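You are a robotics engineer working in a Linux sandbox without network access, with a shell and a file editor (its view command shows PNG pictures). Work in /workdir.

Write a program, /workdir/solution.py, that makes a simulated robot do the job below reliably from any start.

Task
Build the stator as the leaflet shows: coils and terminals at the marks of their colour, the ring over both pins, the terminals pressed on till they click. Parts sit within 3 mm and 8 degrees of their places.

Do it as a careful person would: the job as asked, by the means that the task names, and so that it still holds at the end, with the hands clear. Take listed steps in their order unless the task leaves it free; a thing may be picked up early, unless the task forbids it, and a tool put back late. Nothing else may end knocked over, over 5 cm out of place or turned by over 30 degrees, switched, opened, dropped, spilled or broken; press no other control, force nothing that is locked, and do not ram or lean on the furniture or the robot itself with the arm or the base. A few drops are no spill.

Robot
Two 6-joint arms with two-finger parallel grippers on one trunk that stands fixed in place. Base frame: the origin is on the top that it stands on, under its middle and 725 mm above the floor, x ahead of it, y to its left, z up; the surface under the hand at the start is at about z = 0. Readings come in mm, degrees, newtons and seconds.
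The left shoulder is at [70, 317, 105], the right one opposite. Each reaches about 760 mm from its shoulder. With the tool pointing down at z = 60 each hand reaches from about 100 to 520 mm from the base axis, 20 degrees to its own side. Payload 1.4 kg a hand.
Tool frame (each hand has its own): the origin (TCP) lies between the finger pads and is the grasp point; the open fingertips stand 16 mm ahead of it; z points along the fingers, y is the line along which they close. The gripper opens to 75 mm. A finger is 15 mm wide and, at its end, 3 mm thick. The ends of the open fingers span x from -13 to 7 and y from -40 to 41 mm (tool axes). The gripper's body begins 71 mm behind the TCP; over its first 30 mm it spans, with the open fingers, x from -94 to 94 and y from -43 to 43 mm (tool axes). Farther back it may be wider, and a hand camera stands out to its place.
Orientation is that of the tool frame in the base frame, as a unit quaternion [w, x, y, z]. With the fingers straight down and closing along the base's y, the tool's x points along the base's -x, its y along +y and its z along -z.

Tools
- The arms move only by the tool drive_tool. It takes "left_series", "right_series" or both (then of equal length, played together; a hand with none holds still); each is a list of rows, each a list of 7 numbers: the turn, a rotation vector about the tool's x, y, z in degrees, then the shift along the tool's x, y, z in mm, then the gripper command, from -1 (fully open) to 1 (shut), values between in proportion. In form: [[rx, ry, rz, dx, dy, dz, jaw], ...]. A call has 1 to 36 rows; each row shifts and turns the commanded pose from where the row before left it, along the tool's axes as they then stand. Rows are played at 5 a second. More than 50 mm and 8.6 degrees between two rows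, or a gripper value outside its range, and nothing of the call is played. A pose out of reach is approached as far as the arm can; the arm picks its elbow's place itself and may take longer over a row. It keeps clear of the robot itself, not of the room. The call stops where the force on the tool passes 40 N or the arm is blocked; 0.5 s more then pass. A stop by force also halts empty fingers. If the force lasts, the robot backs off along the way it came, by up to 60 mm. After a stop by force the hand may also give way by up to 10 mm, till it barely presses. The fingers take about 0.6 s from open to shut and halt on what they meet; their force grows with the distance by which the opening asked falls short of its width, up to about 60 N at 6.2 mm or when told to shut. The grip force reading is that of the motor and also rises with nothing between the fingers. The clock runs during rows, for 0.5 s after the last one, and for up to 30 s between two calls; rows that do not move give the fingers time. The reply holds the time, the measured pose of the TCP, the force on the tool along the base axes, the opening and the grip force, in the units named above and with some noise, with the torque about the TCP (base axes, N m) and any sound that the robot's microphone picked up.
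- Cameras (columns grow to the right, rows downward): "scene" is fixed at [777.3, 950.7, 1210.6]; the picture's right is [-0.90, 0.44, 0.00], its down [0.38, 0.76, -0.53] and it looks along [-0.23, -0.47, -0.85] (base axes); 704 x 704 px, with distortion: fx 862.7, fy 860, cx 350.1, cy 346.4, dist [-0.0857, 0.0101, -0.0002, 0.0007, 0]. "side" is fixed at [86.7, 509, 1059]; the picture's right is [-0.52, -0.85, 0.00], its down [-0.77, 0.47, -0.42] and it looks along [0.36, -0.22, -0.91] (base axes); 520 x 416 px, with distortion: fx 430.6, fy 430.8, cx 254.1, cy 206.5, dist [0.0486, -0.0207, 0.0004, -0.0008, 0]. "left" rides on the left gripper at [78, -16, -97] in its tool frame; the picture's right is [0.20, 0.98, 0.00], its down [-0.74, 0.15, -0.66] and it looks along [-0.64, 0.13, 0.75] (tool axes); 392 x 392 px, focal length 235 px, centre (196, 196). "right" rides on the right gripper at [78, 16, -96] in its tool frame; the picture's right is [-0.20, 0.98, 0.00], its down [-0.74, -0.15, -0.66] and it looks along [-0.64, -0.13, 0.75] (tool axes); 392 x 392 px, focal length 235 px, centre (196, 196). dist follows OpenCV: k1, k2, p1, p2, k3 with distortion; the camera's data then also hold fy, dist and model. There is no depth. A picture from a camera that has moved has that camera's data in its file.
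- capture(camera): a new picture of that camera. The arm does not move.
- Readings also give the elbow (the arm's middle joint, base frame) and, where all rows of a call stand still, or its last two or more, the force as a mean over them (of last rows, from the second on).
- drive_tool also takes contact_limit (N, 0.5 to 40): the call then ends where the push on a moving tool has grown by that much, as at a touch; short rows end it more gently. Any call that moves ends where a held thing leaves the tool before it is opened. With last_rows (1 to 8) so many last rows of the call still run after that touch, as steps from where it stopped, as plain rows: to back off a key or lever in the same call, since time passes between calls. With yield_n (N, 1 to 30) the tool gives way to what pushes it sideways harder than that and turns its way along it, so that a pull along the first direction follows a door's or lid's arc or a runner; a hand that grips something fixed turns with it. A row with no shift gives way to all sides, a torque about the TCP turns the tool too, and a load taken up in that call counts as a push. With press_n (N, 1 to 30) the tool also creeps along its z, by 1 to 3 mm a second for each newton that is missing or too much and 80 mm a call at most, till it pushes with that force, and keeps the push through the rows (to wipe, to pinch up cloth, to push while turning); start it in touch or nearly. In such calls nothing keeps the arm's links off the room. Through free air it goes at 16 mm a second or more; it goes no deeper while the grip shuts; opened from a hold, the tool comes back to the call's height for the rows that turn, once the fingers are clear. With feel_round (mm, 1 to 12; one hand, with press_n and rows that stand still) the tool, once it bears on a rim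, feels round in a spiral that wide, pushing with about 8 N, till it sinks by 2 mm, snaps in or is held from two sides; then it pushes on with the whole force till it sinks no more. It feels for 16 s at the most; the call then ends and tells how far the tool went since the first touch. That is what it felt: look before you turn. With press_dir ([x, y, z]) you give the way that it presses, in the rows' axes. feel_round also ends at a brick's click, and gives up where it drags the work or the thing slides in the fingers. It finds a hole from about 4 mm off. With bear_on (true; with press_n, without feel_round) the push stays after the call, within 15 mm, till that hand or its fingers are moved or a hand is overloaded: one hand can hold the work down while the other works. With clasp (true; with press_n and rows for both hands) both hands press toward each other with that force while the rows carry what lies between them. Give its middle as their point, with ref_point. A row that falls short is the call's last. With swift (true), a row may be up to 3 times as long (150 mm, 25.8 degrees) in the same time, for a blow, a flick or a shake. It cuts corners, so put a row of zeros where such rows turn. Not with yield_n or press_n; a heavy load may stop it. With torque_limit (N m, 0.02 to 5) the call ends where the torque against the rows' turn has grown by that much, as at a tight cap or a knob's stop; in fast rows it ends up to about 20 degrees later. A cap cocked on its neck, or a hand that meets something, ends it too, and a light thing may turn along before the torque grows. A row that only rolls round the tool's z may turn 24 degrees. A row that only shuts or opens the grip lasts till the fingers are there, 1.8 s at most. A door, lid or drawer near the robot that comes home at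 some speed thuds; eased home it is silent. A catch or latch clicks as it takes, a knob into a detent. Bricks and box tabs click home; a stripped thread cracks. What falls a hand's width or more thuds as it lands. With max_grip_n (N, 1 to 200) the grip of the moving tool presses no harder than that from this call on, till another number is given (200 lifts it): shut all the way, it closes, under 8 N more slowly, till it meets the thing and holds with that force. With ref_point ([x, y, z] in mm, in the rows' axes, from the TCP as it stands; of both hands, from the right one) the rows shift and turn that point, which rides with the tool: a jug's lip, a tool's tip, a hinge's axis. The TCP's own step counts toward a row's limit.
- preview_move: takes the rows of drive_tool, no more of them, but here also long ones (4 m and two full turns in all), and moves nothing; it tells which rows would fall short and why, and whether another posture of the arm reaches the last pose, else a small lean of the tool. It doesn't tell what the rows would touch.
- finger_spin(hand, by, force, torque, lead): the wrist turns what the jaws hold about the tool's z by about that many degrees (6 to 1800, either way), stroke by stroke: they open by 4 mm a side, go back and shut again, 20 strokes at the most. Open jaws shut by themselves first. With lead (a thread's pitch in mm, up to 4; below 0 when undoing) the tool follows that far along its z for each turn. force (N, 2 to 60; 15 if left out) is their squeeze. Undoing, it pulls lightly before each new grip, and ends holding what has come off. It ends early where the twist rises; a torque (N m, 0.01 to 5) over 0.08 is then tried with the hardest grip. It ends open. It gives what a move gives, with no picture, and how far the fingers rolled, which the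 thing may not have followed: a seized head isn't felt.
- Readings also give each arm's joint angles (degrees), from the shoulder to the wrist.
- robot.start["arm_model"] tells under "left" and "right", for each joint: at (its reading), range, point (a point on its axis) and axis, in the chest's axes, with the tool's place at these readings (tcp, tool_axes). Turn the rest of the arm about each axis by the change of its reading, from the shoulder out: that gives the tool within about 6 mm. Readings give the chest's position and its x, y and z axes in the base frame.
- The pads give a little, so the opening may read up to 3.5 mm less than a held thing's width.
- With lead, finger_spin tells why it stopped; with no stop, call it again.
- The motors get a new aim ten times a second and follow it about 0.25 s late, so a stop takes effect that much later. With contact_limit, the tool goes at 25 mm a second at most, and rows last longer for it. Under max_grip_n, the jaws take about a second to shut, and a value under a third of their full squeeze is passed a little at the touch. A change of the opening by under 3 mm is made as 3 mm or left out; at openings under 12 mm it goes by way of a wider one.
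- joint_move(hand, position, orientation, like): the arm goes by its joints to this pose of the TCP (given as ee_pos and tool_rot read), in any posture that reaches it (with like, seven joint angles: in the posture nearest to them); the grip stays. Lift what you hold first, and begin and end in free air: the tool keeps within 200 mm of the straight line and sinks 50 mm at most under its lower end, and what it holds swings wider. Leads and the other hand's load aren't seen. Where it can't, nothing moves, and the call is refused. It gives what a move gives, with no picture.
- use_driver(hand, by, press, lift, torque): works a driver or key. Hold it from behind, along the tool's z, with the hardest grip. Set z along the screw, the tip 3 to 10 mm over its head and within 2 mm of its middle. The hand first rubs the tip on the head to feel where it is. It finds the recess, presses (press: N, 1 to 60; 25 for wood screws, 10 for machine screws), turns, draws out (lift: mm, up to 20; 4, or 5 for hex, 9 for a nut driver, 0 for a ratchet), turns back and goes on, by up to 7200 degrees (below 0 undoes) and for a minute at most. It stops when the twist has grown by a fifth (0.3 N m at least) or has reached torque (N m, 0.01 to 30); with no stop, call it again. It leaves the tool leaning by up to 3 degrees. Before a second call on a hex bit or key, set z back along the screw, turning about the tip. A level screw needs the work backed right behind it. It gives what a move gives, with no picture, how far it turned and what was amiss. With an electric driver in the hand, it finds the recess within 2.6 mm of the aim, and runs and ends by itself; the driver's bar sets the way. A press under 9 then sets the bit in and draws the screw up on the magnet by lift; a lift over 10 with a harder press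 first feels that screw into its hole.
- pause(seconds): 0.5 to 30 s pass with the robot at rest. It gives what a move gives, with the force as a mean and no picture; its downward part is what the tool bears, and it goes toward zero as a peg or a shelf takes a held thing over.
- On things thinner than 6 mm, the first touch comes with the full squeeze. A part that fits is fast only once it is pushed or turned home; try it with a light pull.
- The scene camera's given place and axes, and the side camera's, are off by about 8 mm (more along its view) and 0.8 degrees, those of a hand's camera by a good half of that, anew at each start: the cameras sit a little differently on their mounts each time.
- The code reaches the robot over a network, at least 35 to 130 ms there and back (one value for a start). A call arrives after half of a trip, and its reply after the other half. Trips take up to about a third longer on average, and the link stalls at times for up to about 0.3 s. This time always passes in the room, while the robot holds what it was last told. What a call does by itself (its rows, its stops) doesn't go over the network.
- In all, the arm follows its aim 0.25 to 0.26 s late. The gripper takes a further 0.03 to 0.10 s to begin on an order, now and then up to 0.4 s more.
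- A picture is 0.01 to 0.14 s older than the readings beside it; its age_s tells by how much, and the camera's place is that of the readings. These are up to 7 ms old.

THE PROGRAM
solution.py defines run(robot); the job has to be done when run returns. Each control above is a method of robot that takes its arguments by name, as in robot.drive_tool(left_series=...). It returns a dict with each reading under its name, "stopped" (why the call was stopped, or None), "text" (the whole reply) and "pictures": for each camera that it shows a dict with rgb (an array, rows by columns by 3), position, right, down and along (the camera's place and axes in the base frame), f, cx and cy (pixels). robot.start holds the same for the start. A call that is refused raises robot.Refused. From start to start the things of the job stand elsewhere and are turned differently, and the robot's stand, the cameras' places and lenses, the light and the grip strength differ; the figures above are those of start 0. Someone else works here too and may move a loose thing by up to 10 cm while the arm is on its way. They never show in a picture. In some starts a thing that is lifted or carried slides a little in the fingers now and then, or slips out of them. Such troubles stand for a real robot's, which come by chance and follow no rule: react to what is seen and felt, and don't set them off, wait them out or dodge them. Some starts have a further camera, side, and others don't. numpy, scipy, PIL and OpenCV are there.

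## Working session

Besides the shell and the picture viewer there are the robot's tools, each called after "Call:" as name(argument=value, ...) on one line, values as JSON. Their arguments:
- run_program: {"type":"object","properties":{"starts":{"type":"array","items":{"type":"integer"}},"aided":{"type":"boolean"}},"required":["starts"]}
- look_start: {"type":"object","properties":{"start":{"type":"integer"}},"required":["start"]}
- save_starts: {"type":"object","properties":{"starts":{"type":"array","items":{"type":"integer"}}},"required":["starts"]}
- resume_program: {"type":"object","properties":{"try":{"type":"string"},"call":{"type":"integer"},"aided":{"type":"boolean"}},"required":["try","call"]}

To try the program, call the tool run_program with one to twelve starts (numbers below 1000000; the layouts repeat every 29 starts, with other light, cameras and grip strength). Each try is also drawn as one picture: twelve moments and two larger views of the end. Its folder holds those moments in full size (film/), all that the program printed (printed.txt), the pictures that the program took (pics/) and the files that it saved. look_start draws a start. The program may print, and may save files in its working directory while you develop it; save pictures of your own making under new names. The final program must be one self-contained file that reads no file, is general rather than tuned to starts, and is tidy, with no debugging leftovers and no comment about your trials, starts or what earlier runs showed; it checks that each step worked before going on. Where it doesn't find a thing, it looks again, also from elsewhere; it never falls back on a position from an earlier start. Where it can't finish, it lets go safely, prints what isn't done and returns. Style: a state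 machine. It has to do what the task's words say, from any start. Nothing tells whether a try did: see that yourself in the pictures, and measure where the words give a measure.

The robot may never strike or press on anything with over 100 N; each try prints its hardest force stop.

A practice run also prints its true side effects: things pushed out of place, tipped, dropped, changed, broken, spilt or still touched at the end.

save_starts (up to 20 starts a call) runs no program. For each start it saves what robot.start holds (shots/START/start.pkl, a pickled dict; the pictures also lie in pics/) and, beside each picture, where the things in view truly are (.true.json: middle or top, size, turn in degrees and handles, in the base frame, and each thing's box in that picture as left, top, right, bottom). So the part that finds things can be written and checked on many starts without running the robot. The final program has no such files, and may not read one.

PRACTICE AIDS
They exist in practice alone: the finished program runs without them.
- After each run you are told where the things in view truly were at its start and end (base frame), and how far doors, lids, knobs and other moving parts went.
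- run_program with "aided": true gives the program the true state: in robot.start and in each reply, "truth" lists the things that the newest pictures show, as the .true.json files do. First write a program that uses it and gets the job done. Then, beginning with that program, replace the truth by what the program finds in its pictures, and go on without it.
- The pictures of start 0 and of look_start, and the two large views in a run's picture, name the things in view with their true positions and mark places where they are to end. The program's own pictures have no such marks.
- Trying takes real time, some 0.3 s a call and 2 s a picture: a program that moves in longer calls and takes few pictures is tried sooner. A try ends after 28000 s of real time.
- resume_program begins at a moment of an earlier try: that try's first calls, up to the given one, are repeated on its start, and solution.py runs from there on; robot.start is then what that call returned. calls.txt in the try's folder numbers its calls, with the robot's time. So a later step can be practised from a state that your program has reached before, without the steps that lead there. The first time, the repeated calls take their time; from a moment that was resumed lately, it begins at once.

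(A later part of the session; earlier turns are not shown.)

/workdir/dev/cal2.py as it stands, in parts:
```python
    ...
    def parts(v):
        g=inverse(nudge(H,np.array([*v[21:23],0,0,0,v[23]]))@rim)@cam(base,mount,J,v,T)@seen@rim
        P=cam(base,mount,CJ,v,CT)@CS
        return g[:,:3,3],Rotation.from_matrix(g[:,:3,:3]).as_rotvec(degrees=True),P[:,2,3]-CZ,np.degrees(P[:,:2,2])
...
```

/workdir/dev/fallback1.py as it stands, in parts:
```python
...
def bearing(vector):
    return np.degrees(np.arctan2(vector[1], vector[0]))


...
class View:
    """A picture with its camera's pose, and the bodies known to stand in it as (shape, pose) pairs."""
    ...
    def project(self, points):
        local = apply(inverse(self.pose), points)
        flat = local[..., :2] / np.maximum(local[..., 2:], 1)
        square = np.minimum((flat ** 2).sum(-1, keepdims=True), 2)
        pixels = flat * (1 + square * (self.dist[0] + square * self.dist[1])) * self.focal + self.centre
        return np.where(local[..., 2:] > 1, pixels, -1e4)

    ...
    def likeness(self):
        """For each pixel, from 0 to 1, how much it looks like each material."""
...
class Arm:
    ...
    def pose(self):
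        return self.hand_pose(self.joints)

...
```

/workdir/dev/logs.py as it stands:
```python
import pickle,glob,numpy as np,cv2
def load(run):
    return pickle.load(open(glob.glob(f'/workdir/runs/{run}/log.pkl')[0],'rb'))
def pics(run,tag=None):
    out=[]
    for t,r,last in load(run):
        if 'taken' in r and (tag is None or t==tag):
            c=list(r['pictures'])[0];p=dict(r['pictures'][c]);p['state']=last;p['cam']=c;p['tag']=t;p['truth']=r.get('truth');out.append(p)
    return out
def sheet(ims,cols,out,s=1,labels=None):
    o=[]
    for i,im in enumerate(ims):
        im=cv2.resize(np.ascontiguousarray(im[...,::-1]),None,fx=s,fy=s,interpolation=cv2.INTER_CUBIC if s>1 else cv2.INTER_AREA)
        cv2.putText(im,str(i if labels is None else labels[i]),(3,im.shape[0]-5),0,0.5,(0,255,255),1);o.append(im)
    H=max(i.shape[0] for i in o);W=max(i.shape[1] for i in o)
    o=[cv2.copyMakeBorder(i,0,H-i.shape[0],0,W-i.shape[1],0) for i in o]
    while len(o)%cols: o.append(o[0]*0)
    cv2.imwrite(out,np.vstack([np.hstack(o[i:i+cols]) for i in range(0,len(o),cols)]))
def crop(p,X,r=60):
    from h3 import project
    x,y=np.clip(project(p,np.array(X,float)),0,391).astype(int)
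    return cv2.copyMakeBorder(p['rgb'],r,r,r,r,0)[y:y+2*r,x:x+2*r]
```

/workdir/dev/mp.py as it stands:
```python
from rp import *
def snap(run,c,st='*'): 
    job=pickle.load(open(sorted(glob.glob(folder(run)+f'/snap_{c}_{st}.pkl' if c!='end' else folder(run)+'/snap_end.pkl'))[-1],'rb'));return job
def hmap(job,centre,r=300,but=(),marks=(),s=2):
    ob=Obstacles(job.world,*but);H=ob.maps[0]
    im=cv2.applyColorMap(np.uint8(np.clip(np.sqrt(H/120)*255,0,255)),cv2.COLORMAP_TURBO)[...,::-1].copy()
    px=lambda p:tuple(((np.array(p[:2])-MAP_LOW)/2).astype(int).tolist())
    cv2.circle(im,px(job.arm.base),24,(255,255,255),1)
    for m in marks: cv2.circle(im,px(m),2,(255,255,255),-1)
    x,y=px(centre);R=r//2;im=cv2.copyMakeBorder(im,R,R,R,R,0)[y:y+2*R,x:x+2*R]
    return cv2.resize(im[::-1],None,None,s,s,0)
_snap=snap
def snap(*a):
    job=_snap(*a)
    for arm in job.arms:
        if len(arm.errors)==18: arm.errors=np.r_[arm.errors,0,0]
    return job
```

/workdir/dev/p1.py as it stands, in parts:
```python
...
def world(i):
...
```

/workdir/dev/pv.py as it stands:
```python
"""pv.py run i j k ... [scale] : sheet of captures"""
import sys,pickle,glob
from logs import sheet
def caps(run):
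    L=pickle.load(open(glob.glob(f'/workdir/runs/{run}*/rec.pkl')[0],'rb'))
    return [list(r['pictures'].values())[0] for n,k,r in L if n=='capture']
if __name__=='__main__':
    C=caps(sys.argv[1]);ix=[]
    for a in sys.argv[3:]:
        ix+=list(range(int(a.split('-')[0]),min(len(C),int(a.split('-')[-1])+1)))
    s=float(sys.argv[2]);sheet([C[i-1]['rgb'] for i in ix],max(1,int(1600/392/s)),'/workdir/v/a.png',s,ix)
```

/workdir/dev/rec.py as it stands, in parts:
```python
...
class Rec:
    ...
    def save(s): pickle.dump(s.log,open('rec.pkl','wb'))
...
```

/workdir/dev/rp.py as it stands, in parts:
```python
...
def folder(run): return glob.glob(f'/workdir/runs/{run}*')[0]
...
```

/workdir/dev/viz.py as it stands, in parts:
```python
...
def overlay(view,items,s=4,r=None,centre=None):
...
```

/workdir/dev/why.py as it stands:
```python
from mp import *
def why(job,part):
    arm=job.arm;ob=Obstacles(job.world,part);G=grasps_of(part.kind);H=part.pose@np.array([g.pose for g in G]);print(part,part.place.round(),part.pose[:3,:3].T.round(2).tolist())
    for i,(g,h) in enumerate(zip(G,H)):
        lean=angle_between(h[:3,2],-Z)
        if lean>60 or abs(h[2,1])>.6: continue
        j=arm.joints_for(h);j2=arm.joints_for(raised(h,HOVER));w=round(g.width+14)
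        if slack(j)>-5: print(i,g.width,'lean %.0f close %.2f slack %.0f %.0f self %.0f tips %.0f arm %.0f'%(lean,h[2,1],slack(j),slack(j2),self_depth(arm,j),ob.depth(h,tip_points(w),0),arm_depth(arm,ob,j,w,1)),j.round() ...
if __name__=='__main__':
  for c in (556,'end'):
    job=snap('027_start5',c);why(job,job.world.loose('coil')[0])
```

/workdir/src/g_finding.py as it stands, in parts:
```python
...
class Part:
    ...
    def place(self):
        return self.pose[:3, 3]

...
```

View /workdir/v/a.png

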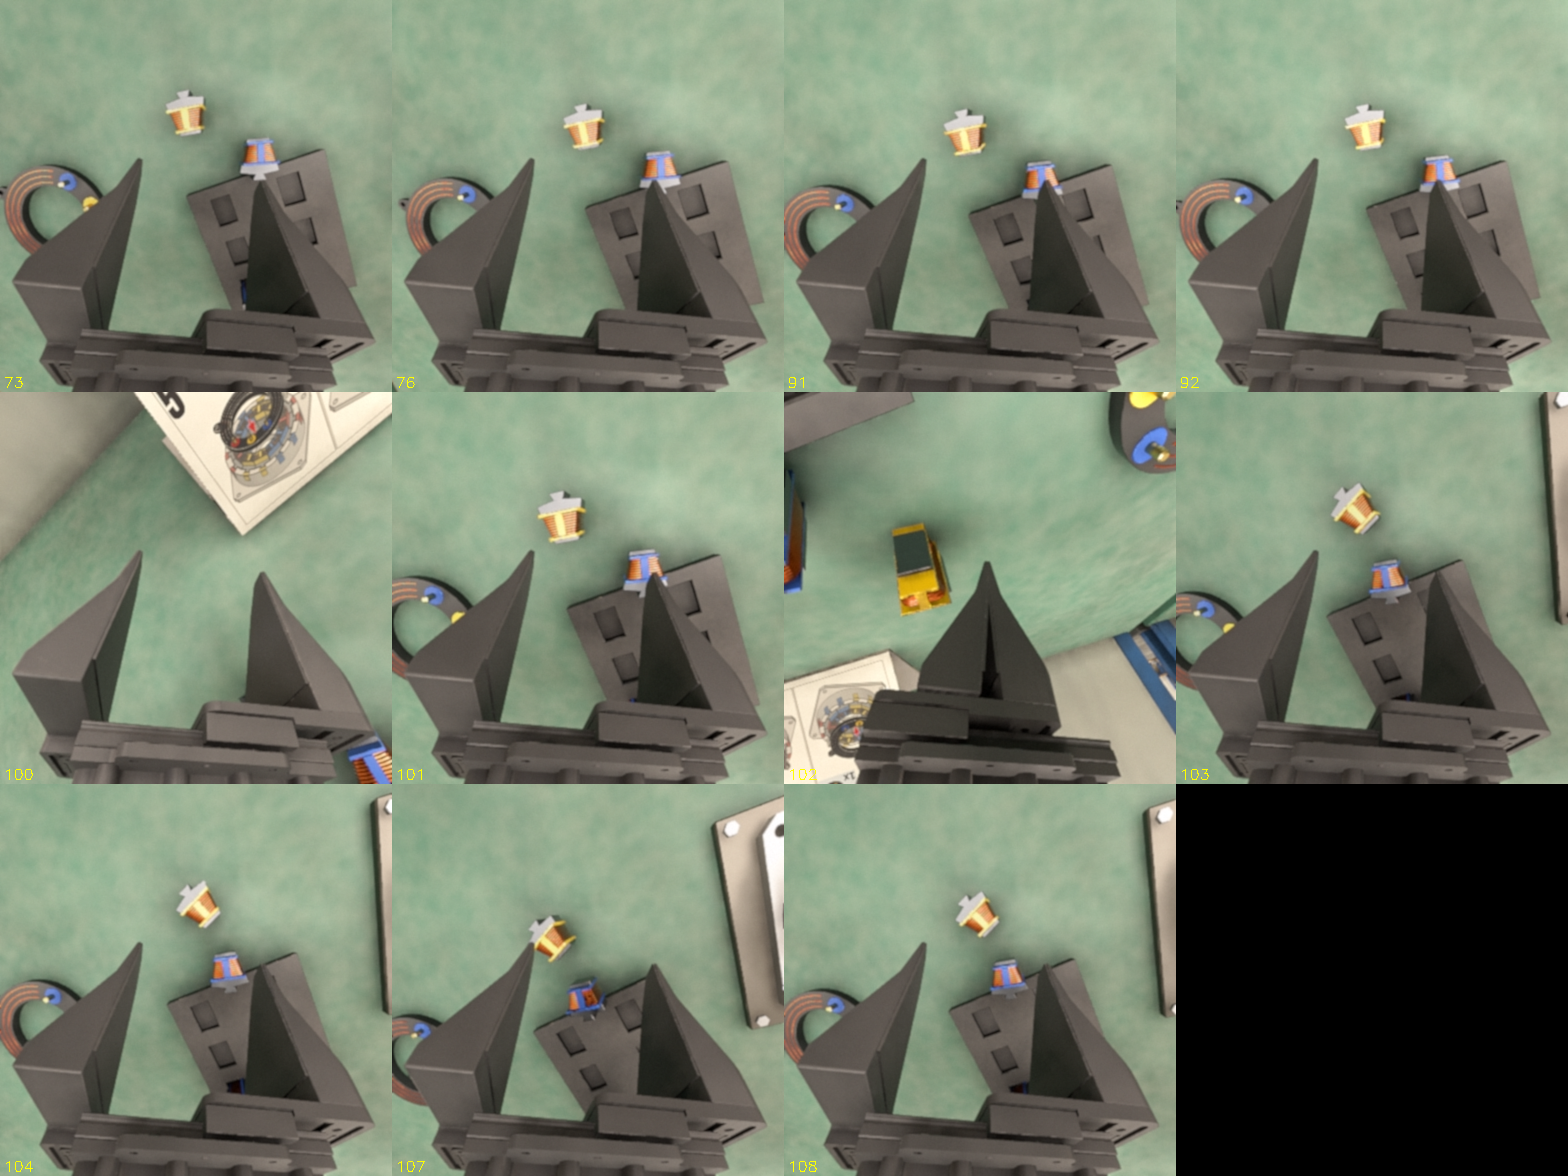

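```bash
cd /workdir && cat src/d_view.py; cat src/c_models.py
```

```text
# ---------------------------------------------------------------------------------------------- pictures


class View:
    """A picture with its camera's pose, and the bodies known to stand in it as (shape, pose) pairs."""

    def __init__(self, picture, pose=None, bodies=()):
        self.rgb = np.asarray(picture["rgb"], np.float32)
        self.focal = np.array([picture["f"], picture.get("fy", picture["f"])])
        self.centre = np.array([picture["cx"], picture["cy"]]) - 0.5
        self.dist = np.array(picture.get("dist", np.zeros(5)), float)
        self.pose = stated_pose(picture) if pose is None else pose
        self.bodies = list(bodies)

    def among(self, bodies):
        """The same view with further bodies in it."""
        view = copy.copy(self)
        view.likeness, view.bodies = self.likeness, self.bodies + list(bodies)
        return view

    def moved(self, motion):
        view = self.among([])
        view.pose, view.bodies = motion @ self.pose, [(shape, motion @ pose) for shape, pose in self.bodies]
        return view

    def project(self, points):
        local = apply(inverse(self.pose), points)
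        flat = local[..., :2] / np.maximum(local[..., 2:], 1)
        square = np.minimum((flat ** 2).sum(-1, keepdims=True), 2)
        pixels = flat * (1 + square * (self.dist[0] + square * self.dist[1])) * self.focal + self.centre
        return np.where(local[..., 2:] > 1, pixels, -1e4)

    def rays(self, pixels):
        bent = flat = (np.asarray(pixels, float) - self.centre) / self.focal
        for _ in range(4 * self.dist.any()):
            square = (flat ** 2).sum(-1, keepdims=True)
            flat = bent / (1 + square * (self.dist[0] + square * self.dist[1]))
        rays = np.concatenate([flat, np.ones_like(flat[..., :1])], -1) @ self.pose[:3, :3].T
        return rays / norm(rays, axis=-1, keepdims=True)

    def at_height(self, pixels, z):
        rays = self.rays(pixels)
        return self.pose[:3, 3] + rays * (z - self.pose[2, 3]) / np.minimum(rays[..., 2:], -1e-3)

    def inside(self, pixels, margin=0):
        return ((pixels >= margin) & (pixels <= np.array(self.rgb.shape[1::-1]) - 1 - margin)).all(-1)

    def cast(self, shape, pose, pixels):
        back = inverse(pose)
        return shape.cast(apply(back, self.pose[:3, 3]), self.rays(pixels) @ back[:3, :3].T)

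    def scale(self, point):
        """Pixels to the mm at a point."""
        return self.focal[0] / max(apply(inverse(self.pose), point)[2], 1)

    def free_range(self, pixels):
        """How far each pixel sees before a known body is in the way."""
        ranges, rays = np.full(len(pixels), np.inf), self.rays(pixels)
        for shape, pose in self.bodies:
            back = inverse(pose)
            eye, local = apply(back, self.pose[:3, 3]), rays @ back[:3, :3].T
            near = np.flatnonzero(norm(np.cross(local, eye), axis=1) < shape.radius)
            if len(near):
                ranges[near] = np.minimum(ranges[near], shape.cast(eye, local[near])[0])
        return ranges

    def uncovered(self, materials=range(NOTHING)):
        """For each pixel, 1 where no known block of these materials lies in it or next to it, else 0."""
        covered = np.zeros(self.rgb.shape[:2], np.uint8)
        for shape, pose in self.bodies:
            for corners, material in shape.blocks:
                pixels = self.project(apply(pose, corners)) if material in materials else np.zeros((0, 2))
                pixels = pixels[pixels[:, 0] != -1e4].clip(-3000, 3000)
                if len(pixels) > 2:
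                    cv2.fillConvexPoly(covered, cv2.convexHull(np.int32(pixels.round())), 1)
        return np.float32(1 - cv2.dilate(covered, np.ones((7, 7))))

    def shows(self, points, margin=0):
        """Which points lie in the picture with nothing known before them."""
        pixels = self.project(points)
        seen = self.inside(pixels, margin)
        seen[seen] = self.free_range(pixels[seen]) > norm(points[seen] - self.pose[:3, 3], axis=1) - 2
        return seen

    @cached_property
    def likeness(self):
        """For each pixel, from 0 to 1, how much it looks like each material."""
        rgb = cv2.GaussianBlur(self.rgb, (0, 0), 0.5)
        hue, _, value = np.moveaxis(cv2.cvtColor(rgb, cv2.COLOR_RGB2HSV), -1, 0)
        colour = (value - rgb.min(-1)) / (value + 12)

        def hues(middle, half, soft):
            return ramp(abs(wrap(hue - middle)), half + soft, half)

        green = ramp(np.log(cv2.GaussianBlur(rgb, (0, 0), 0.8) + 10) @ np.float32([-0.5, 1, -0.5]), 0.05, 0.1) * hues(130, 50, 20)
        usual = np.percentile(value[green > 0.5], 60) if (green > 0.5).sum() > 2000 else 140
        table = green * ramp(value, 0.5 * usual, 0.65 * usual)
        grey = ramp(colour, 0.38, 0.26) * (1 - table)
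        return np.stack([hues(-2, 11, 6) * ramp(colour, 0.22, 0.38), hues(50, 9, 6) * ramp(colour, 0.26, 0.42),
                         hues(222, 14, 10) * ramp(colour, 0.18, 0.34), hues(26, 12, 6) * ramp(colour, 0.25, 0.4),
                         grey, grey * ramp(value, 170, 110), hues(42, 18, 10) * ramp(colour, 0.1, 0.25), table,
                         np.ones_like(hue)], -1).astype(np.float32)


def stated_pose(picture):
    pose = shift(picture["position"])
    pose[:3, :3] = Rotation.from_matrix(np.transpose([picture["right"], picture["down"], picture["along"]])).as_matrix()
    return pose


def sample(image, pixels):
    pixels = np.asarray(pixels, np.float32)
    return cv2.remap(image, pixels[..., 0], pixels[..., 1], cv2.INTER_LINEAR)


def visible_edges(view, shape, pose):
    """The edge points of a shape that the view shows: place, pixel, normal in the picture, material on either side."""
    points, directions, first, second, own = np.moveaxis(shape.edges, 1, 0)
    eye = apply(inverse(pose), view.pose[:3, 3])
    facing = [((eye - points) * normals).sum(1) > 0 for normals in (first, second)]
    keep = ((facing[0] != facing[1]) | (facing[0] & ((first * second).sum(1) < 0.8))) & ~np.isin(own[:, 0], (COPPER, BRASS))
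    points, directions = points[keep], directions[keep]
    pixels = view.project(apply(pose, points))
    along = view.project(apply(pose, points + 0.1 * directions)) - pixels
    length = norm(along, axis=1) / 0.1
    keep = view.inside(pixels, 4) & (length > 0.1)
    points, pixels, length = points[keep], pixels[keep], length[keep]
    normals = along[keep][:, ::-1] * [-10, 10] / length[:, None]
    ranges = norm(points - eye, axis=1)
    slack = 0.02 * ranges
    sides = [view.cast(shape, pose, pixels + side * 0.4 * normals) for side in (-1, 1)]
    (range0, material0, normal0), (range1, material1, normal1) = sides
    nearest = np.minimum(range0, range1)
    keep = (abs(nearest - ranges) < slack) & ((material0 != material1) | ((normal0 * normal1).sum(1) < 0.8)
                                              | (np.maximum(range0, range1) > nearest + 6))
    for side in (-2, 2):
        keep[keep] = view.free_range((pixels + side * normals)[keep]) > (ranges - slack)[keep]
    return points[keep], pixels[keep], normals[keep], np.c_[material0, material1][keep], (length * shape.spacing)[keep]


def measure_edges(view, shape, pose, reach):
    """Finds the picture's edge within reach pixels of each visible edge point: point, normal, place on it, weight."""
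    points, pixels, normals, materials, lengths = visible_edges(view, shape, pose)
    if not len(points):
        return points, normals, np.zeros(0), np.zeros(0), 0.0
    steps = np.arange(-reach - 1.5, reach + 1.6, 0.5)
    line = pixels[:, None] + steps[:, None] * normals[:, None]
    sideways = 0.8 * normals[:, None, ::-1] * [-1, 1]
    profile = sum(sample(view.rgb, line + side * sideways) for side in (-1, 0, 1)) / 3
    slope = norm(profile[:, 2:] - profile[:, :-2], axis=-1)[:, 1:-1]
    looks = np.concatenate([sample(np.ascontiguousarray(view.likeness[..., k:k + 3]), line) for k in (0, 3, 6)], -1)
    index = np.arange(len(points))
    before, after = looks[index, :-6, materials[:, 0]], looks[index, 6:, materials[:, 1]]
    agreement = (0.1 + before) * (0.1 + after)
    for side, (own, beyond) in enumerate(((0, np.s_[6:]), (1, np.s_[:-6]))):
        coloured = (materials[:, own] <= BLUE) & (materials[:, 1 - side] != materials[:, own])
        agreement[coloured] *= 1.1 - 0.8 * looks[index, beyond, materials[:, own]][coloured]
    peaks = (slope[:, 1:-1] >= slope[:, :-2]) & (slope[:, 1:-1] > slope[:, 2:])
    contrast = slope[:, 1:-1] / (profile[:, 3:-3].mean(-1) + 30)
    quality = peaks * agreement * contrast ** 2 / (contrast ** 2 + 0.2 ** 2)
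    best = (quality * np.exp(-0.5 * (steps[3:-3] / reach) ** 2)).argmax(1)
    low, middle, high = (slope[index, best + k] for k in range(3))
    offset = steps[3:-3][best] + 0.25 * np.clip((low - high) / np.minimum(low - 2 * middle + high, -1e-3), -1, 1)
    spans = np.minimum(lengths / 2, 1)
    return points, normals, (pixels * normals).sum(1) + offset, np.minimum(quality[index, best], 1) * spans, spans.sum()


def fit_pose(shots, pose, sigma, reaches=(5, 3, 2, 1.5), prior=None):
    """Refines a pose by the edges in shots, which are (view, shape) pairs; sigma says how far it may lie from prior.

    Returns the pose, the share of the expected edges that were found on it, and their length in pixels.
    """
    prior = pose if prior is None else prior
    stiffness = np.diag(1 / np.asarray(sigma, float) ** 2)
    share = length = 0.0
    for reach in reaches:
        found = [(view, *measure_edges(view, shape, pose, reach)) for view, shape in shots]
        expected = sum(item[-1] for item in found)
        if expected < 5:
            return pose, 0.0, 0.0
        for scale in reach * np.array([0.7, 0.4, 0.3, 0.3]):
            matrix, pull, length = stiffness.copy(), stiffness @ difference(prior, pose), 0.0
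            for view, points, normals, places, weights, _ in found:
                world = apply(pose, points)
                local = apply(inverse(view.pose), world)
                errors = places - (view.project(world) * normals).sum(1)
                scaled = normals * view.focal / local[:, 2:]
                gradient = np.c_[scaled, -(scaled * local[:, :2]).sum(1) / local[:, 2]] @ view.pose[:3, :3].T
                jacobian = np.c_[gradient, np.radians(np.cross(world - pose[:3, 3], gradient))]
                trust = weights / (1 + (errors / scale) ** 2) ** 2 / max(0.7, scale) ** 2
                matrix += jacobian.T @ (jacobian * trust[:, None])
                pull += jacobian.T @ (trust * errors)
                length += weights @ np.exp(-0.5 * (errors / 0.7) ** 2)
            pose = nudge(pose, np.linalg.solve(matrix, pull))
        share = length / expected
    return pose, share, 2 * length


MATERIAL_WEIGHTS = np.array([1, 1, 1, 0.6, 0.4, 0.4, 0.6, 0, 0])


def match(view, shape, poses, reach):
    """Slides a shape's picture about by up to reach mm, for each of several poses at one place.

    Returns (score, pose) pairs, the best first. The score is the area in mm2 that looks as it should.
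    """
    place = poses[0][:3, 3]
    scale = min(view.scale(place), 4)
    step = np.clip(shape.radius * scale / 13, 1, 4)
    half, spare = int(1.15 * shape.radius * scale / step) + 1, int(reach * scale / step) + 1
    middle = view.project(place)
    span = np.arange(-half - spare, half + spare + 1) * step
    window = middle + grid(span, span)
    pixels = window[spare:-spare, spare:-spare]
    clear = view.free_range(window.reshape(-1, 2)).reshape(window.shape[:2]) > norm(place - view.pose[:3, 3]) - 10
    looks = {}
    for material in np.unique(shape.materials):
        likeness = sample(cv2.GaussianBlur(view.likeness[..., material], (0, 0), step / 2.5), window)
        looks[material] = np.float32((2 * likeness - 0.8) * MATERIAL_WEIGHTS[material] * (clear & view.inside(window)))
    found = []
    for pose in poses:
        materials = view.cast(shape, pose, pixels.reshape(-1, 2))[1].reshape(pixels.shape[:2])
        scores = sum(cv2.matchTemplate(look, np.float32(materials == material), cv2.TM_CCORR) for material, look in looks.items())
        row, column = np.unravel_index(scores.argmax(), scores.shape)
        ray = view.rays(middle + step * (np.array([column, row]) - spare))
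        offset = place - view.pose[:3, 3]
        distance = offset[2] / ray[2] if ray[2] < -0.4 else norm(offset)
        found.append((scores.max() * (step / scale) ** 2, shift(distance * ray - offset) @ pose))
    return sorted(found, key=lambda item: -item[0])


def colour_agreement(view, shape, pose):
    """The share of a shape's visible coloured faces that look their colour."""
    span = np.linspace(-1, 1, 61) * 1.15 * shape.radius * view.scale(pose[:3, 3])
    pixels = (view.project(pose[:3, 3]) + grid(span, span)).reshape(-1, 2)
    pixels = pixels[view.inside(pixels)]
    ranges, materials, _ = view.cast(shape, pose, pixels)
    keep = materials <= BLUE
    keep[keep] = view.free_range(pixels[keep]) > ranges[keep] - 2
    columns, rows = pixels[keep].round().astype(int).T
    return view.likeness[rows, columns, materials[keep]].sum() / (keep.sum() + 3)
# ---------------------------------------------------------------------------------------------- the parts

FLOOR, RIM, COIL_TOP, PIN_TOP, RING_TOP, POST_TOP = 20.0, 59.0, 71.0, 85.0, 82.7, 97.0
SOCKET_DEPTH = 12.0
PINS = (-15, -135)
POSTS = {RED: 50, YELLOW: 90, BLUE: 130}


def slot_colour(slot):
    return slot // 2 % 3


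def turned_blocks(angle, blocks):
    return [(apply(turn(angle * Z), corners), material) for corners, material in blocks]


@lru_cache(None)
def housing_shape():
    """Its origin is on the table under its middle; x points to the first red mark."""
    def wall(outline):
        return prism(outline(0), FLOOR, RIM - 0.9) + [[x, y, RIM] for x, y in outline(0.9)], GREY

    def flank(side):
        return wall(lambda cut: [(65.5 + 0.7 * cut, side * (3.9 + cut)), (70.4 + cut, side * (6.4 + 1.3 * cut)), (77.05, side * 8.2),
                                 polar(77.5, side * 15)[:2], polar(65.8 + cut, side * 15)[:2]])

    back = wall(lambda cut: mirrored([(70.4 + cut, 6.4 + 1.3 * cut), (77.05, 8.2), (77.5, 0)]))
    blocks = annulus(30.3, 72, 10, FLOOR, GREY, 24)
    for slot in range(12):
        mark = box(71.9, 76.9, -7.95, 7.95, RIM - 1, RIM + 0.3), slot_colour(slot)
        blocks += turned_blocks(30 * slot, [flank(1), flank(-1), back, mark])
    return Shape(blocks, 2.5)


@lru_cache(None)
def labels_shape():
    """The marks run on down the housing's outside."""
    return Shape([block for slot in range(12) for block in turned_blocks(30 * slot, [(box(76, 78.5, -9, 9, RIM - 19, RIM - 2), slot_colour(slot))])])


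@lru_cache(None)
def pins_shape():
    return Shape([(cylinder(2.4, RIM, PIN_TOP - 2, polar(71.5, angle), 8) + cylinder(1.4, RIM, PIN_TOP, polar(71.5, angle), 8), GREY)
                  for angle in PINS])


@lru_cache(None)
def coil_shape(colour):
    """x points to the dovetail and z to the end with the rib."""
    winding = [[x, y * (half - cut), z * height] for x, half in ((-12.5, 8), (2.1, 12)) for cut, height in ((0, 17), (5, 22.5))
               for y in (-1, 1) for z in (-1, 1)]
    return Shape([(box(-14.5, -12.5, -9.65, 9.65, -25.5, 25.5), colour), (box(2.1, 4.1, -14.4, 14.4, -25.5, 25.5), colour),
                  (box(-12.5, 2.1, -2.75, 2.75, 22.5, 25.5), colour), (winding, COPPER),
                  (box(-17.5, -14.5, -8.9, 8.9, -16, 13.2), GREY),
                  (prism(mirrored([(4.1, 14.7), (10.4, 16.3), (12.5, 3.2)]), -16, 13.2), GREY),
                  (prism(mirrored([(12.5, 3.2), (17.5, 5.6)]), -16, 13.2), GREY)])


@lru_cache(None)
def ring_shape():
    """Its origin is in the middle of its underside, and its axes are the housing's when it is in place."""
    outside = [polar(7, angle)[:2] + [71.5, 0] for angle in range(-90, 91, 30)] + [(58, y) for y in np.linspace(9.4, -9.4, 5)]
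    hole = [polar(3.2, angle)[:2] + [71.5, 0] for angle in range(-90, 270, 30)]
    ear = [(prism([outside[k - 1], outside[k], hole[k - 1], hole[k]], 0, 5.7), GREY) for k in range(12)]
    top = RING_TOP - COIL_TOP
    blocks = annulus(40.1, 62, 0, top, GREY, 48) + [block for angle in PINS for block in turned_blocks(angle, ear)]
    for colour, angle in POSTS.items():
        blocks += [(cylinder(9.25, top - 1, top + 0.4, polar(51, angle)), colour),
                   (cylinder(2.5, top, POST_TOP - COIL_TOP, polar(51, angle), 8), BRASS)]
    return Shape(blocks, 2.0)


@lru_cache(None)
def terminal_shape(colour):
    """z points from the socket's mouth to the brass tip."""
    return Shape([(cylinder(7.6, -14, 7.1, sides=20), colour), (cylinder(2.2, 7.1, 14, sides=8), BRASS),
                  (cylinder(2.8, -14.02, -13, sides=12), BRASS)], 1.2)


@lru_cache(200)
def finger_shape(width):
    """Both fingers in the tool frame. A level gives z, the front and back x, and the inner and outer y."""
    levels = [(16, 6.5, -5.35, 0, 2.94), (-10, 6.6, -28.4, 0.74, 7.47), (-25, 6.8, -40.5, 1.77, 13.4), (-45, 6.3, -65, 3.2, 22.4)]
    blocks = []
    for side in (-1, 1):
        cuts = [[[x, side * (width / 2 + y), level[0]] for x in level[1:3] for y in level[3:]] for level in levels]
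        blocks += [(lower + upper, DARK) for lower, upper in zip(cuts, cuts[1:])]
    return Shape(blocks)


@lru_cache(None)
def gripper_shape():
    """What carries the fingers."""
    return Shape([(box(-94, 8, -46, 46, -101, -66), DARK), (box(-80, 8, -62, 62, -66, -45), DARK)])


@lru_cache(None)
def leaflet_shape(margin=0):
    """Its origin is in the middle of its foot, and x points to the reader."""
    section = ((margin, 0), (margin - 150, 260 + margin), (-190 - margin, 0))
    return Shape([([[x, y, z] for x, z in section for y in (-208 - margin, 208 + margin)], DARK)])
```

```bash
cd /workdir/dev && cat > x.py <<'E'
from mp import *
from pv import caps
C=caps('029_start8')
ims=[]
for p,(x,y) in {73:(186,113),76:(192,127),104:(198,120),107:(160,153)}.items():
    v=View(C[p-1]);r=36
    a=v.rgb[y-r:y+r,x-r:x+r];L=v.likeness[y-r:y+r,x-r:x+r]
    ims+=[cv2.resize(np.uint8(a),None,None,5,5,0),cv2.resize(np.uint8(255*np.dstack([L[...,YELLOW],L[...,COPPER],L[...,GREY]*0.5])),None,None,5,5,0)]
    if p==73: print(a[r-12:r+24:2,r-1].astype(int).tolist());print(a[r+6,r-20:r+20:2].astype(int).tolist())
save(ims,4)
E
python3 x.py
```

```text
[[209, 204, 201], [211, 204, 202], [212, 204, 190], [229, 220, 169], [241, 232, 158], [243, 236, 164], [241, 237, 168], [240, 238, 168], [241, 238, 168], [241, 237, 168], [241, 236, 165], [242, 236, 164], [243, 235, 165], [243, 232, 160], [226, 210, 138], [222, 210, 158], [193, 184, 168], [157, 158, 148]]
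[[128, 143, 120], [127, 142, 119], [126, 134, 112], [140, 114, 84], [183, 118, 69], [200, 130, 72], [214, 147, 88], [214, 164, 105], [234, 213, 146], [241, 236, 167], [242, 237, 170], [240, 217, 153], [227, 181, 129], [227, 180, 139], [219, 168, 128], [223, 163, 119], [194, 134, 93], [105, 69, 40], [93, 85, 62], [101, 107, 87]]
```

View /workdir/v/a.png

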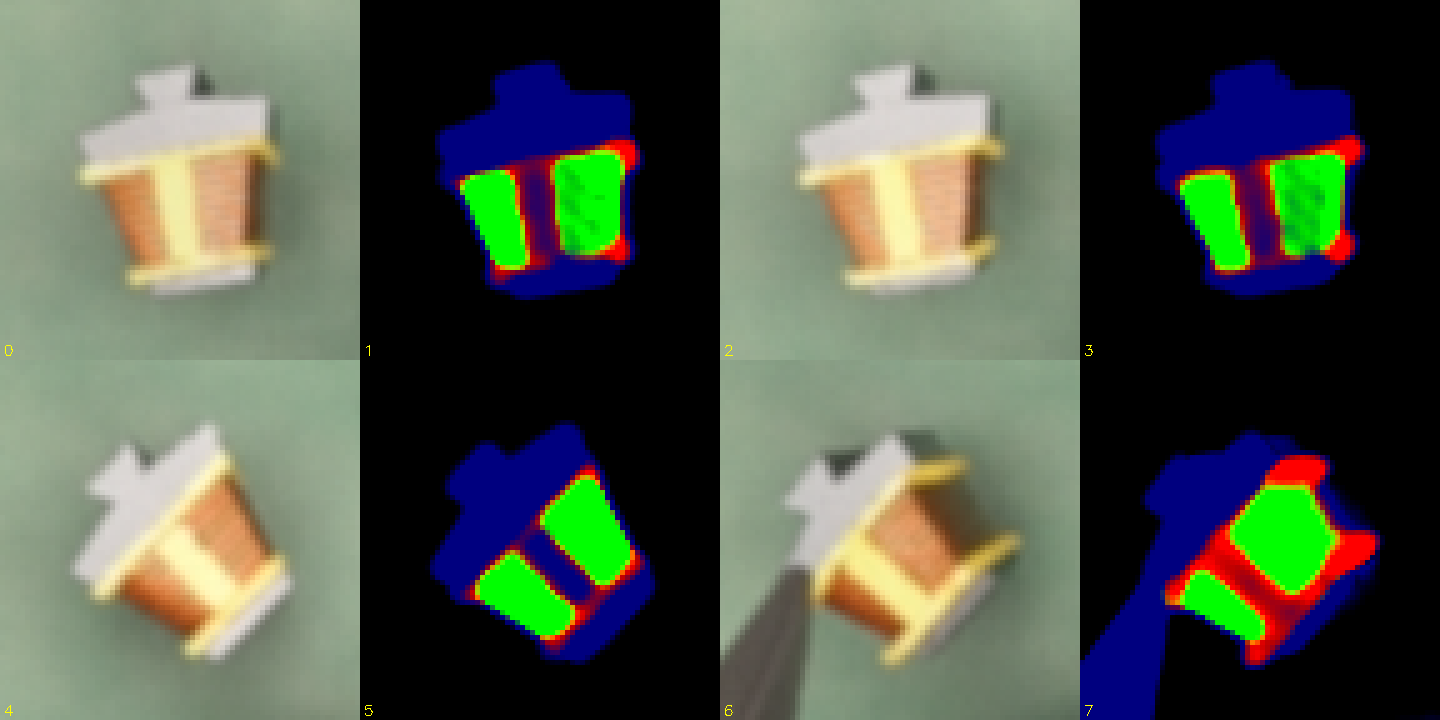

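```bash
cd /workdir && dev/lg 029_start13 0 60 | head -30; dev/lg 029_start13 455 530 | head -50; cd dev; cat > x.py <<'E'
from why import *
import glob
job=snap('029_start8',413,'fetch') if glob.glob(folder('029_start8')+'/snap_413_fetch.pkl') else None
parts(job)
why(job,job.part)
E
python3 x.py
```

```text
[0 0s p0] STATE fold_arms
[4 2s p0] STATE find_bench
[8 6s p2] STATE overview
[17 15s p5] leaflet 13.93 [497.  -52.8   0. ] -130.00
[17 15s p5] STATE calibrate
[44 62s p14] calibrated 12 [4.1 0.6] 0.68 [-0.   -0.12 -0.17 -3.11 -3.36 -0.52  0.    0.07  0.05  0.18  0.64  0.    0.54 -4.68  4.62  0.3   0.03  0.08  0.32 -0.68] [ 1.4 
[44 62s p14] STATE survey
[49 91s p17] survey [220. -20.   0.] 15 7
[52 103s p18] survey [ 604. -476.    0.] 17 8
[55 113s p19] survey [-44.  60.   0.] 17 8
[58 118s p20] survey [ 100. -140.    0.] 17 8
[455 625s p90]   opened 83.77 [-1.2 -0.1 -0.5]
[457 627s p90]   lifted 111.45
[457 627s p90] STATE check_seat
[458 627s p91] MEASURE blue coil [ 0.8 -0.4  1.1  1.9 -1.1  0.8] [54, 25, 0, 0, 0, 0]
[462 631s p92] take blue coil [ 113.8 -129.    24.6] [1.  0.2 0. ] -49.23 20.25 0.00 grasp 92 None 16.30 [-28.8  -1.7 -43.9  13.  -14.3  32.1]
[465 635s p93] PRINT Trouble: the blue coil isn't where it was.
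[465 635s p93] STATE recover
[467 643s p93] STATE search
[467 643s p93] STATE survey
[469 643s p95] survey [-28.  36.   0.] 19 14
[472 649s p96] survey [ 116. -116.    0.] 19 14
[475 655s p97] survey [ 564. -100.    0.] 19 14
[478 658s p98] survey [ 356. -316.    0.] 19 14
[478 658s p98] survey [-124.  116.    0.] 19 14
[481 671s p99] survey [404. 108.   0.] 19 14
[484 676s p100] survey [  76. -420.    0.] 19 14
[487 679s p101] survey [ 284. -588.    0.] 18 14
[490 685s p102] survey [572.  60.   0.] 18 14
[493 688s p103] survey [ 324. -164.    0.] 18 14
[496 691s p104] survey [228. 204.   0.] 18 14
[499 698s p105] survey [ 628. -468.    0.] 18 15
[502 704s p106] survey [ -76. -260.    0.] 18 15
[505 713s p107] survey [ 708. -180.    0.] 18 15
[505 713s p107] STATE search
[505 713s p107] STATE survey
[507 713s p109] survey [-4. 20.  0.] 18 15
[510 717s p110] survey [ 508. -244.    0.] 17 15
[513 720s p111] survey [ 372. -436.    0.] 17 15
[513 720s p111] survey [-140.  124.    0.] 17 15
[516 730s p112] survey [ 164. -132.    0.] 17 15
[519 733s p113] take blue coil [ 119.7 -131.6   26.5] [ 0.9 -0.3  0. ] 114.23 23.20 0.00 grasp 86 None 11.75 [  16.8   -7.   -44.3   80.6   -7.9 -116.5]
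[519 733s p113] PRINT Trouble: there is no clear way.
[519 733s p113] STATE recover
[521 737s p113] PRINT Trouble: there is no clear way.
[521 737s p113] STATE recover
[522 739s p113] STATE search
[522 739s p113] STATE survey
[527 740s p116] survey [ 116. -132.    0.] 17 15
[530 746s p117] survey [492. -44.   0.] 17 15
yellow coil      [389.  153.6  45.5] [0. 0. 1.] -46 q70 d0.00 placed 
red coil         [314.6 154.9  45.5] [0. 0. 1.] -136 q77 d0.00 placed 
blue terminal    [220.5 -30.7   7.6] [-1. -0.  0.] -105 q14 d1.04  
blue coil        [147.2 108.7  30.8] [-0.01 -0.03  1.  ] -139 q45 d1.11  
red coil         [366.9 242.   45.5] [0. 0. 1.] 74 q70 d0.00 placed 
blue coil        [432.3 488.4  28. ] [0. 0. 1.] -126 q28 d1.41  
red coil         [390.3 228.   45.5] [0. 0. 1.] 44 q77 d0.00 placed 
red terminal     [-50.4 114.    7.6] [ 1.   -0.01  0.  ] 132 q35 d1.50  
yellow coil      [315.9 229.3  45.5] [0. 0. 1.] 134 q47 d0.00 placed 
ring             [668.2 554.4  -0. ] [0. 0. 1.] 145 q187 d0.80  
red coil         [338.  140.9  45.5] [0. 0. 1.] -106 q75 d0.00 placed 
yellow terminal  [  44.4 -105.2    7.6] [ 1. -0.  0.] 72 q13 d1.02  
yellow coil      [365.2 140.4  45.5] [0. 0. 1.] -76 q88 d0.00 placed 
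blue coil        [312.1 -52.6  25.5] [-0.01 -0.    1.  ] -21 q28 d1.02  
yellow coil      [584.2 366.9   3.2] [-0.03  0.04 -1.  ] -46 q12 d1.12  
blue coil        [529.8 375.   28.6] [ 0.09 -0.01  1.  ] 130 q14 d1.60  
yellow coil [584. 367.   3.] [[0.69, -0.72, -0.03], [-0.72, -0.69, 0.04], [-0.05, -0.01, -1.0]]
45 35 lean 43 close 0.03 slack 55 51 self -287 tips 9 arm 42 [ 0. 39. 84. 20. 32. 34.]
47 35 lean 58 close 0.03 slack 46 46 self -294 tips 9 arm 48 [ -3.  35. 101.  -7.  42.  29.]
72 32.6 lean 43 close 0.04 slack -1 -1 self -276 tips 58 arm 61 [ 22.  47.  83.  29. -38. 119.]
73 32.6 lean 43 close -0.04 slack 39 34 self -261 tips 10 arm 30 [ 15.  48.  68.  38. -35. -53.]
75 32.6 lean 58 close -0.04 slack 39 39 self -274 tips 10 arm 45 [ 19.  44.  84.  17. -49. -48.]
111 18.6 lean 28 close 0.03 slack 28 20 self -230 tips -18 arm 1 [ 4. 48. 57. 50. 21. 36.]
113 18.6 lean 43 close 0.03 slack 53 48 self -283 tips -17 arm 10 [ 1. 37. 82. 24. 31. 34.]
```

View /workdir/runs/029_start13/film.png

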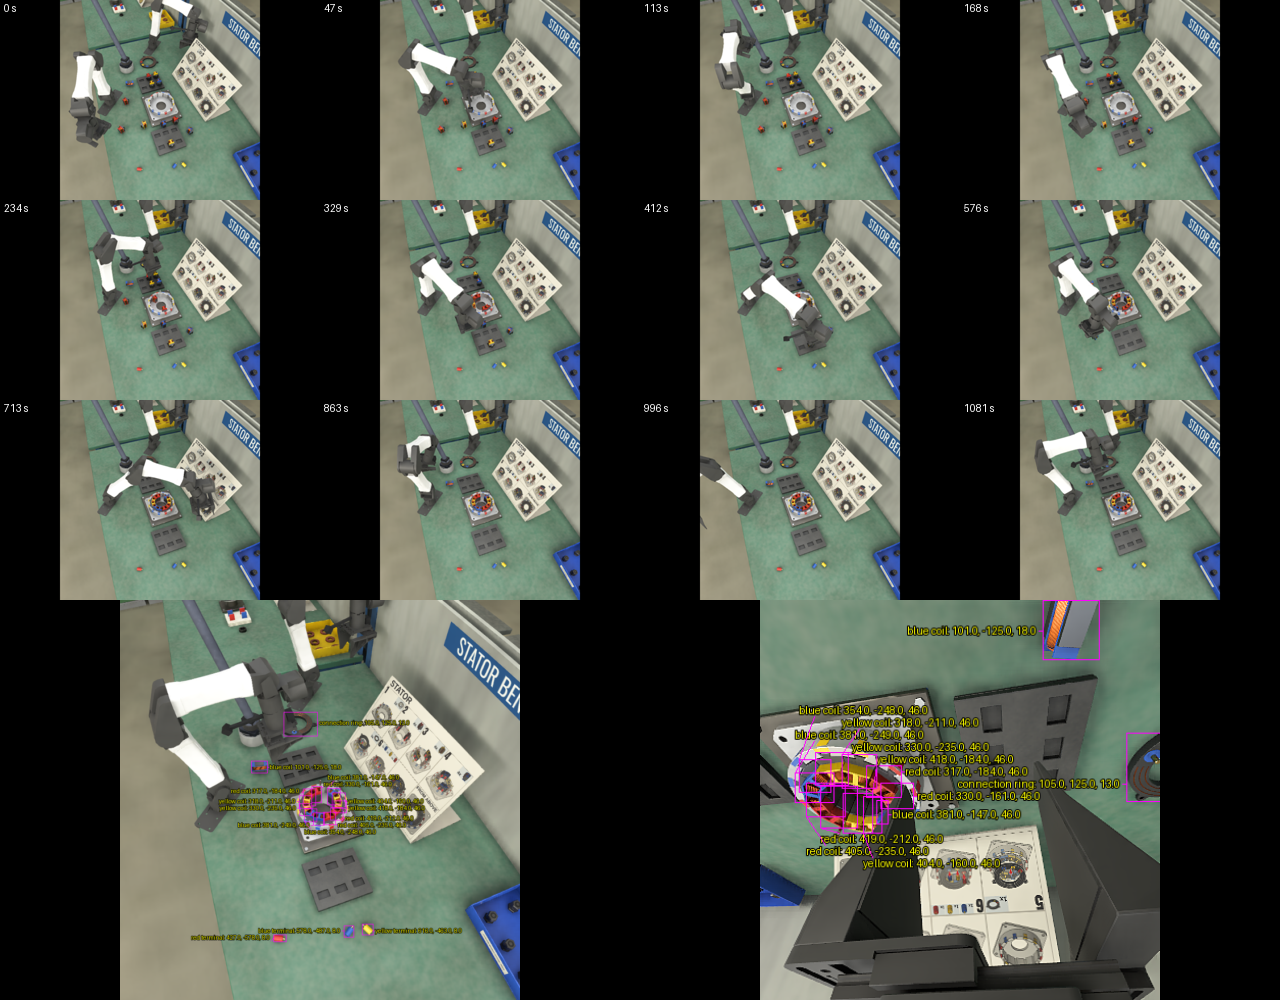

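```bash
cd /workdir/dev && cat > x.py <<'E'
from why import *
run='029_start13';ims=[]
for p in (20,92,93,96,112,113,116):
    job,v=atp(run,p)
    near=[q for q in job.world.parts if norm(q.place[:2]-[110,-128])<50]
    for q in near: print(p,q,q.place.round(1),q.pose[2,:3].round(2),round(bearing(q.pose[:3,2])),round(q.quality),round(q.detail,2),q.sure)
    x,y=v.project(np.array([112,-128,15.])).round().astype(int);r=60
    im=np.pad(np.uint8(v.rgb),((r,r),(r,r),(0,0)))[y:y+2*r,x:x+2*r];o=np.pad(np.array(overlay(v,[(q.shape,q.pose) for q in near],3)),((3*r,3*r),(3*r,3*r),(0,0)))[3*y:3*y+6*r,3*x:3*x+6*r]
    ims+=[cv2.resize(im,None,None,3,3,cv2.INTER_CUBIC),o]
save(ims,4)
E
python3 x.py
```

```text
20 blue coil [ 116.1 -129.5   17.9] [-1.    0.02 -0.02] -149 29 1.15 False
92 blue coil [ 113.8 -129.    24.6] [0.97 0.25 0.04] -148 20 1.19 False
Trouble: the blue coil isn't where it was.
93 blue terminal [ 110.2 -134.3    7.6] [1. 0. 0.] -57 31 1.36 False
93 blue terminal [ 103.3 -139.8   12.6] [ 1.   -0.   -0.01] -57 11 1.43 False
96 blue terminal [ 110.2 -134.3    7.6] [1. 0. 0.] -57 31 1.36 False
96 blue terminal [ 103.3 -139.8   12.6] [ 1.   -0.   -0.01] -57 11 1.43 False
112 blue terminal [ 110.2 -134.3    7.6] [1. 0. 0.] -57 31 1.36 False
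112 blue coil [ 117.8 -128.9   17.5] [-1.  0.  0.] -148 28 1.08 False
Trouble: there is no clear way.
113 blue terminal [ 110.2 -134.3    7.6] [1. 0. 0.] -57 31 1.36 False
113 blue coil [ 119.7 -131.6   26.5] [ 0.94 -0.33  0.05] -148 23 0.0 False
116 blue terminal [ 110.2 -134.3    7.6] [1. 0. 0.] -57 31 1.36 False
116 blue coil [ 119.5 -131.3   27.3] [ 0.94 -0.33  0.04] -148 26 1.19 False
```

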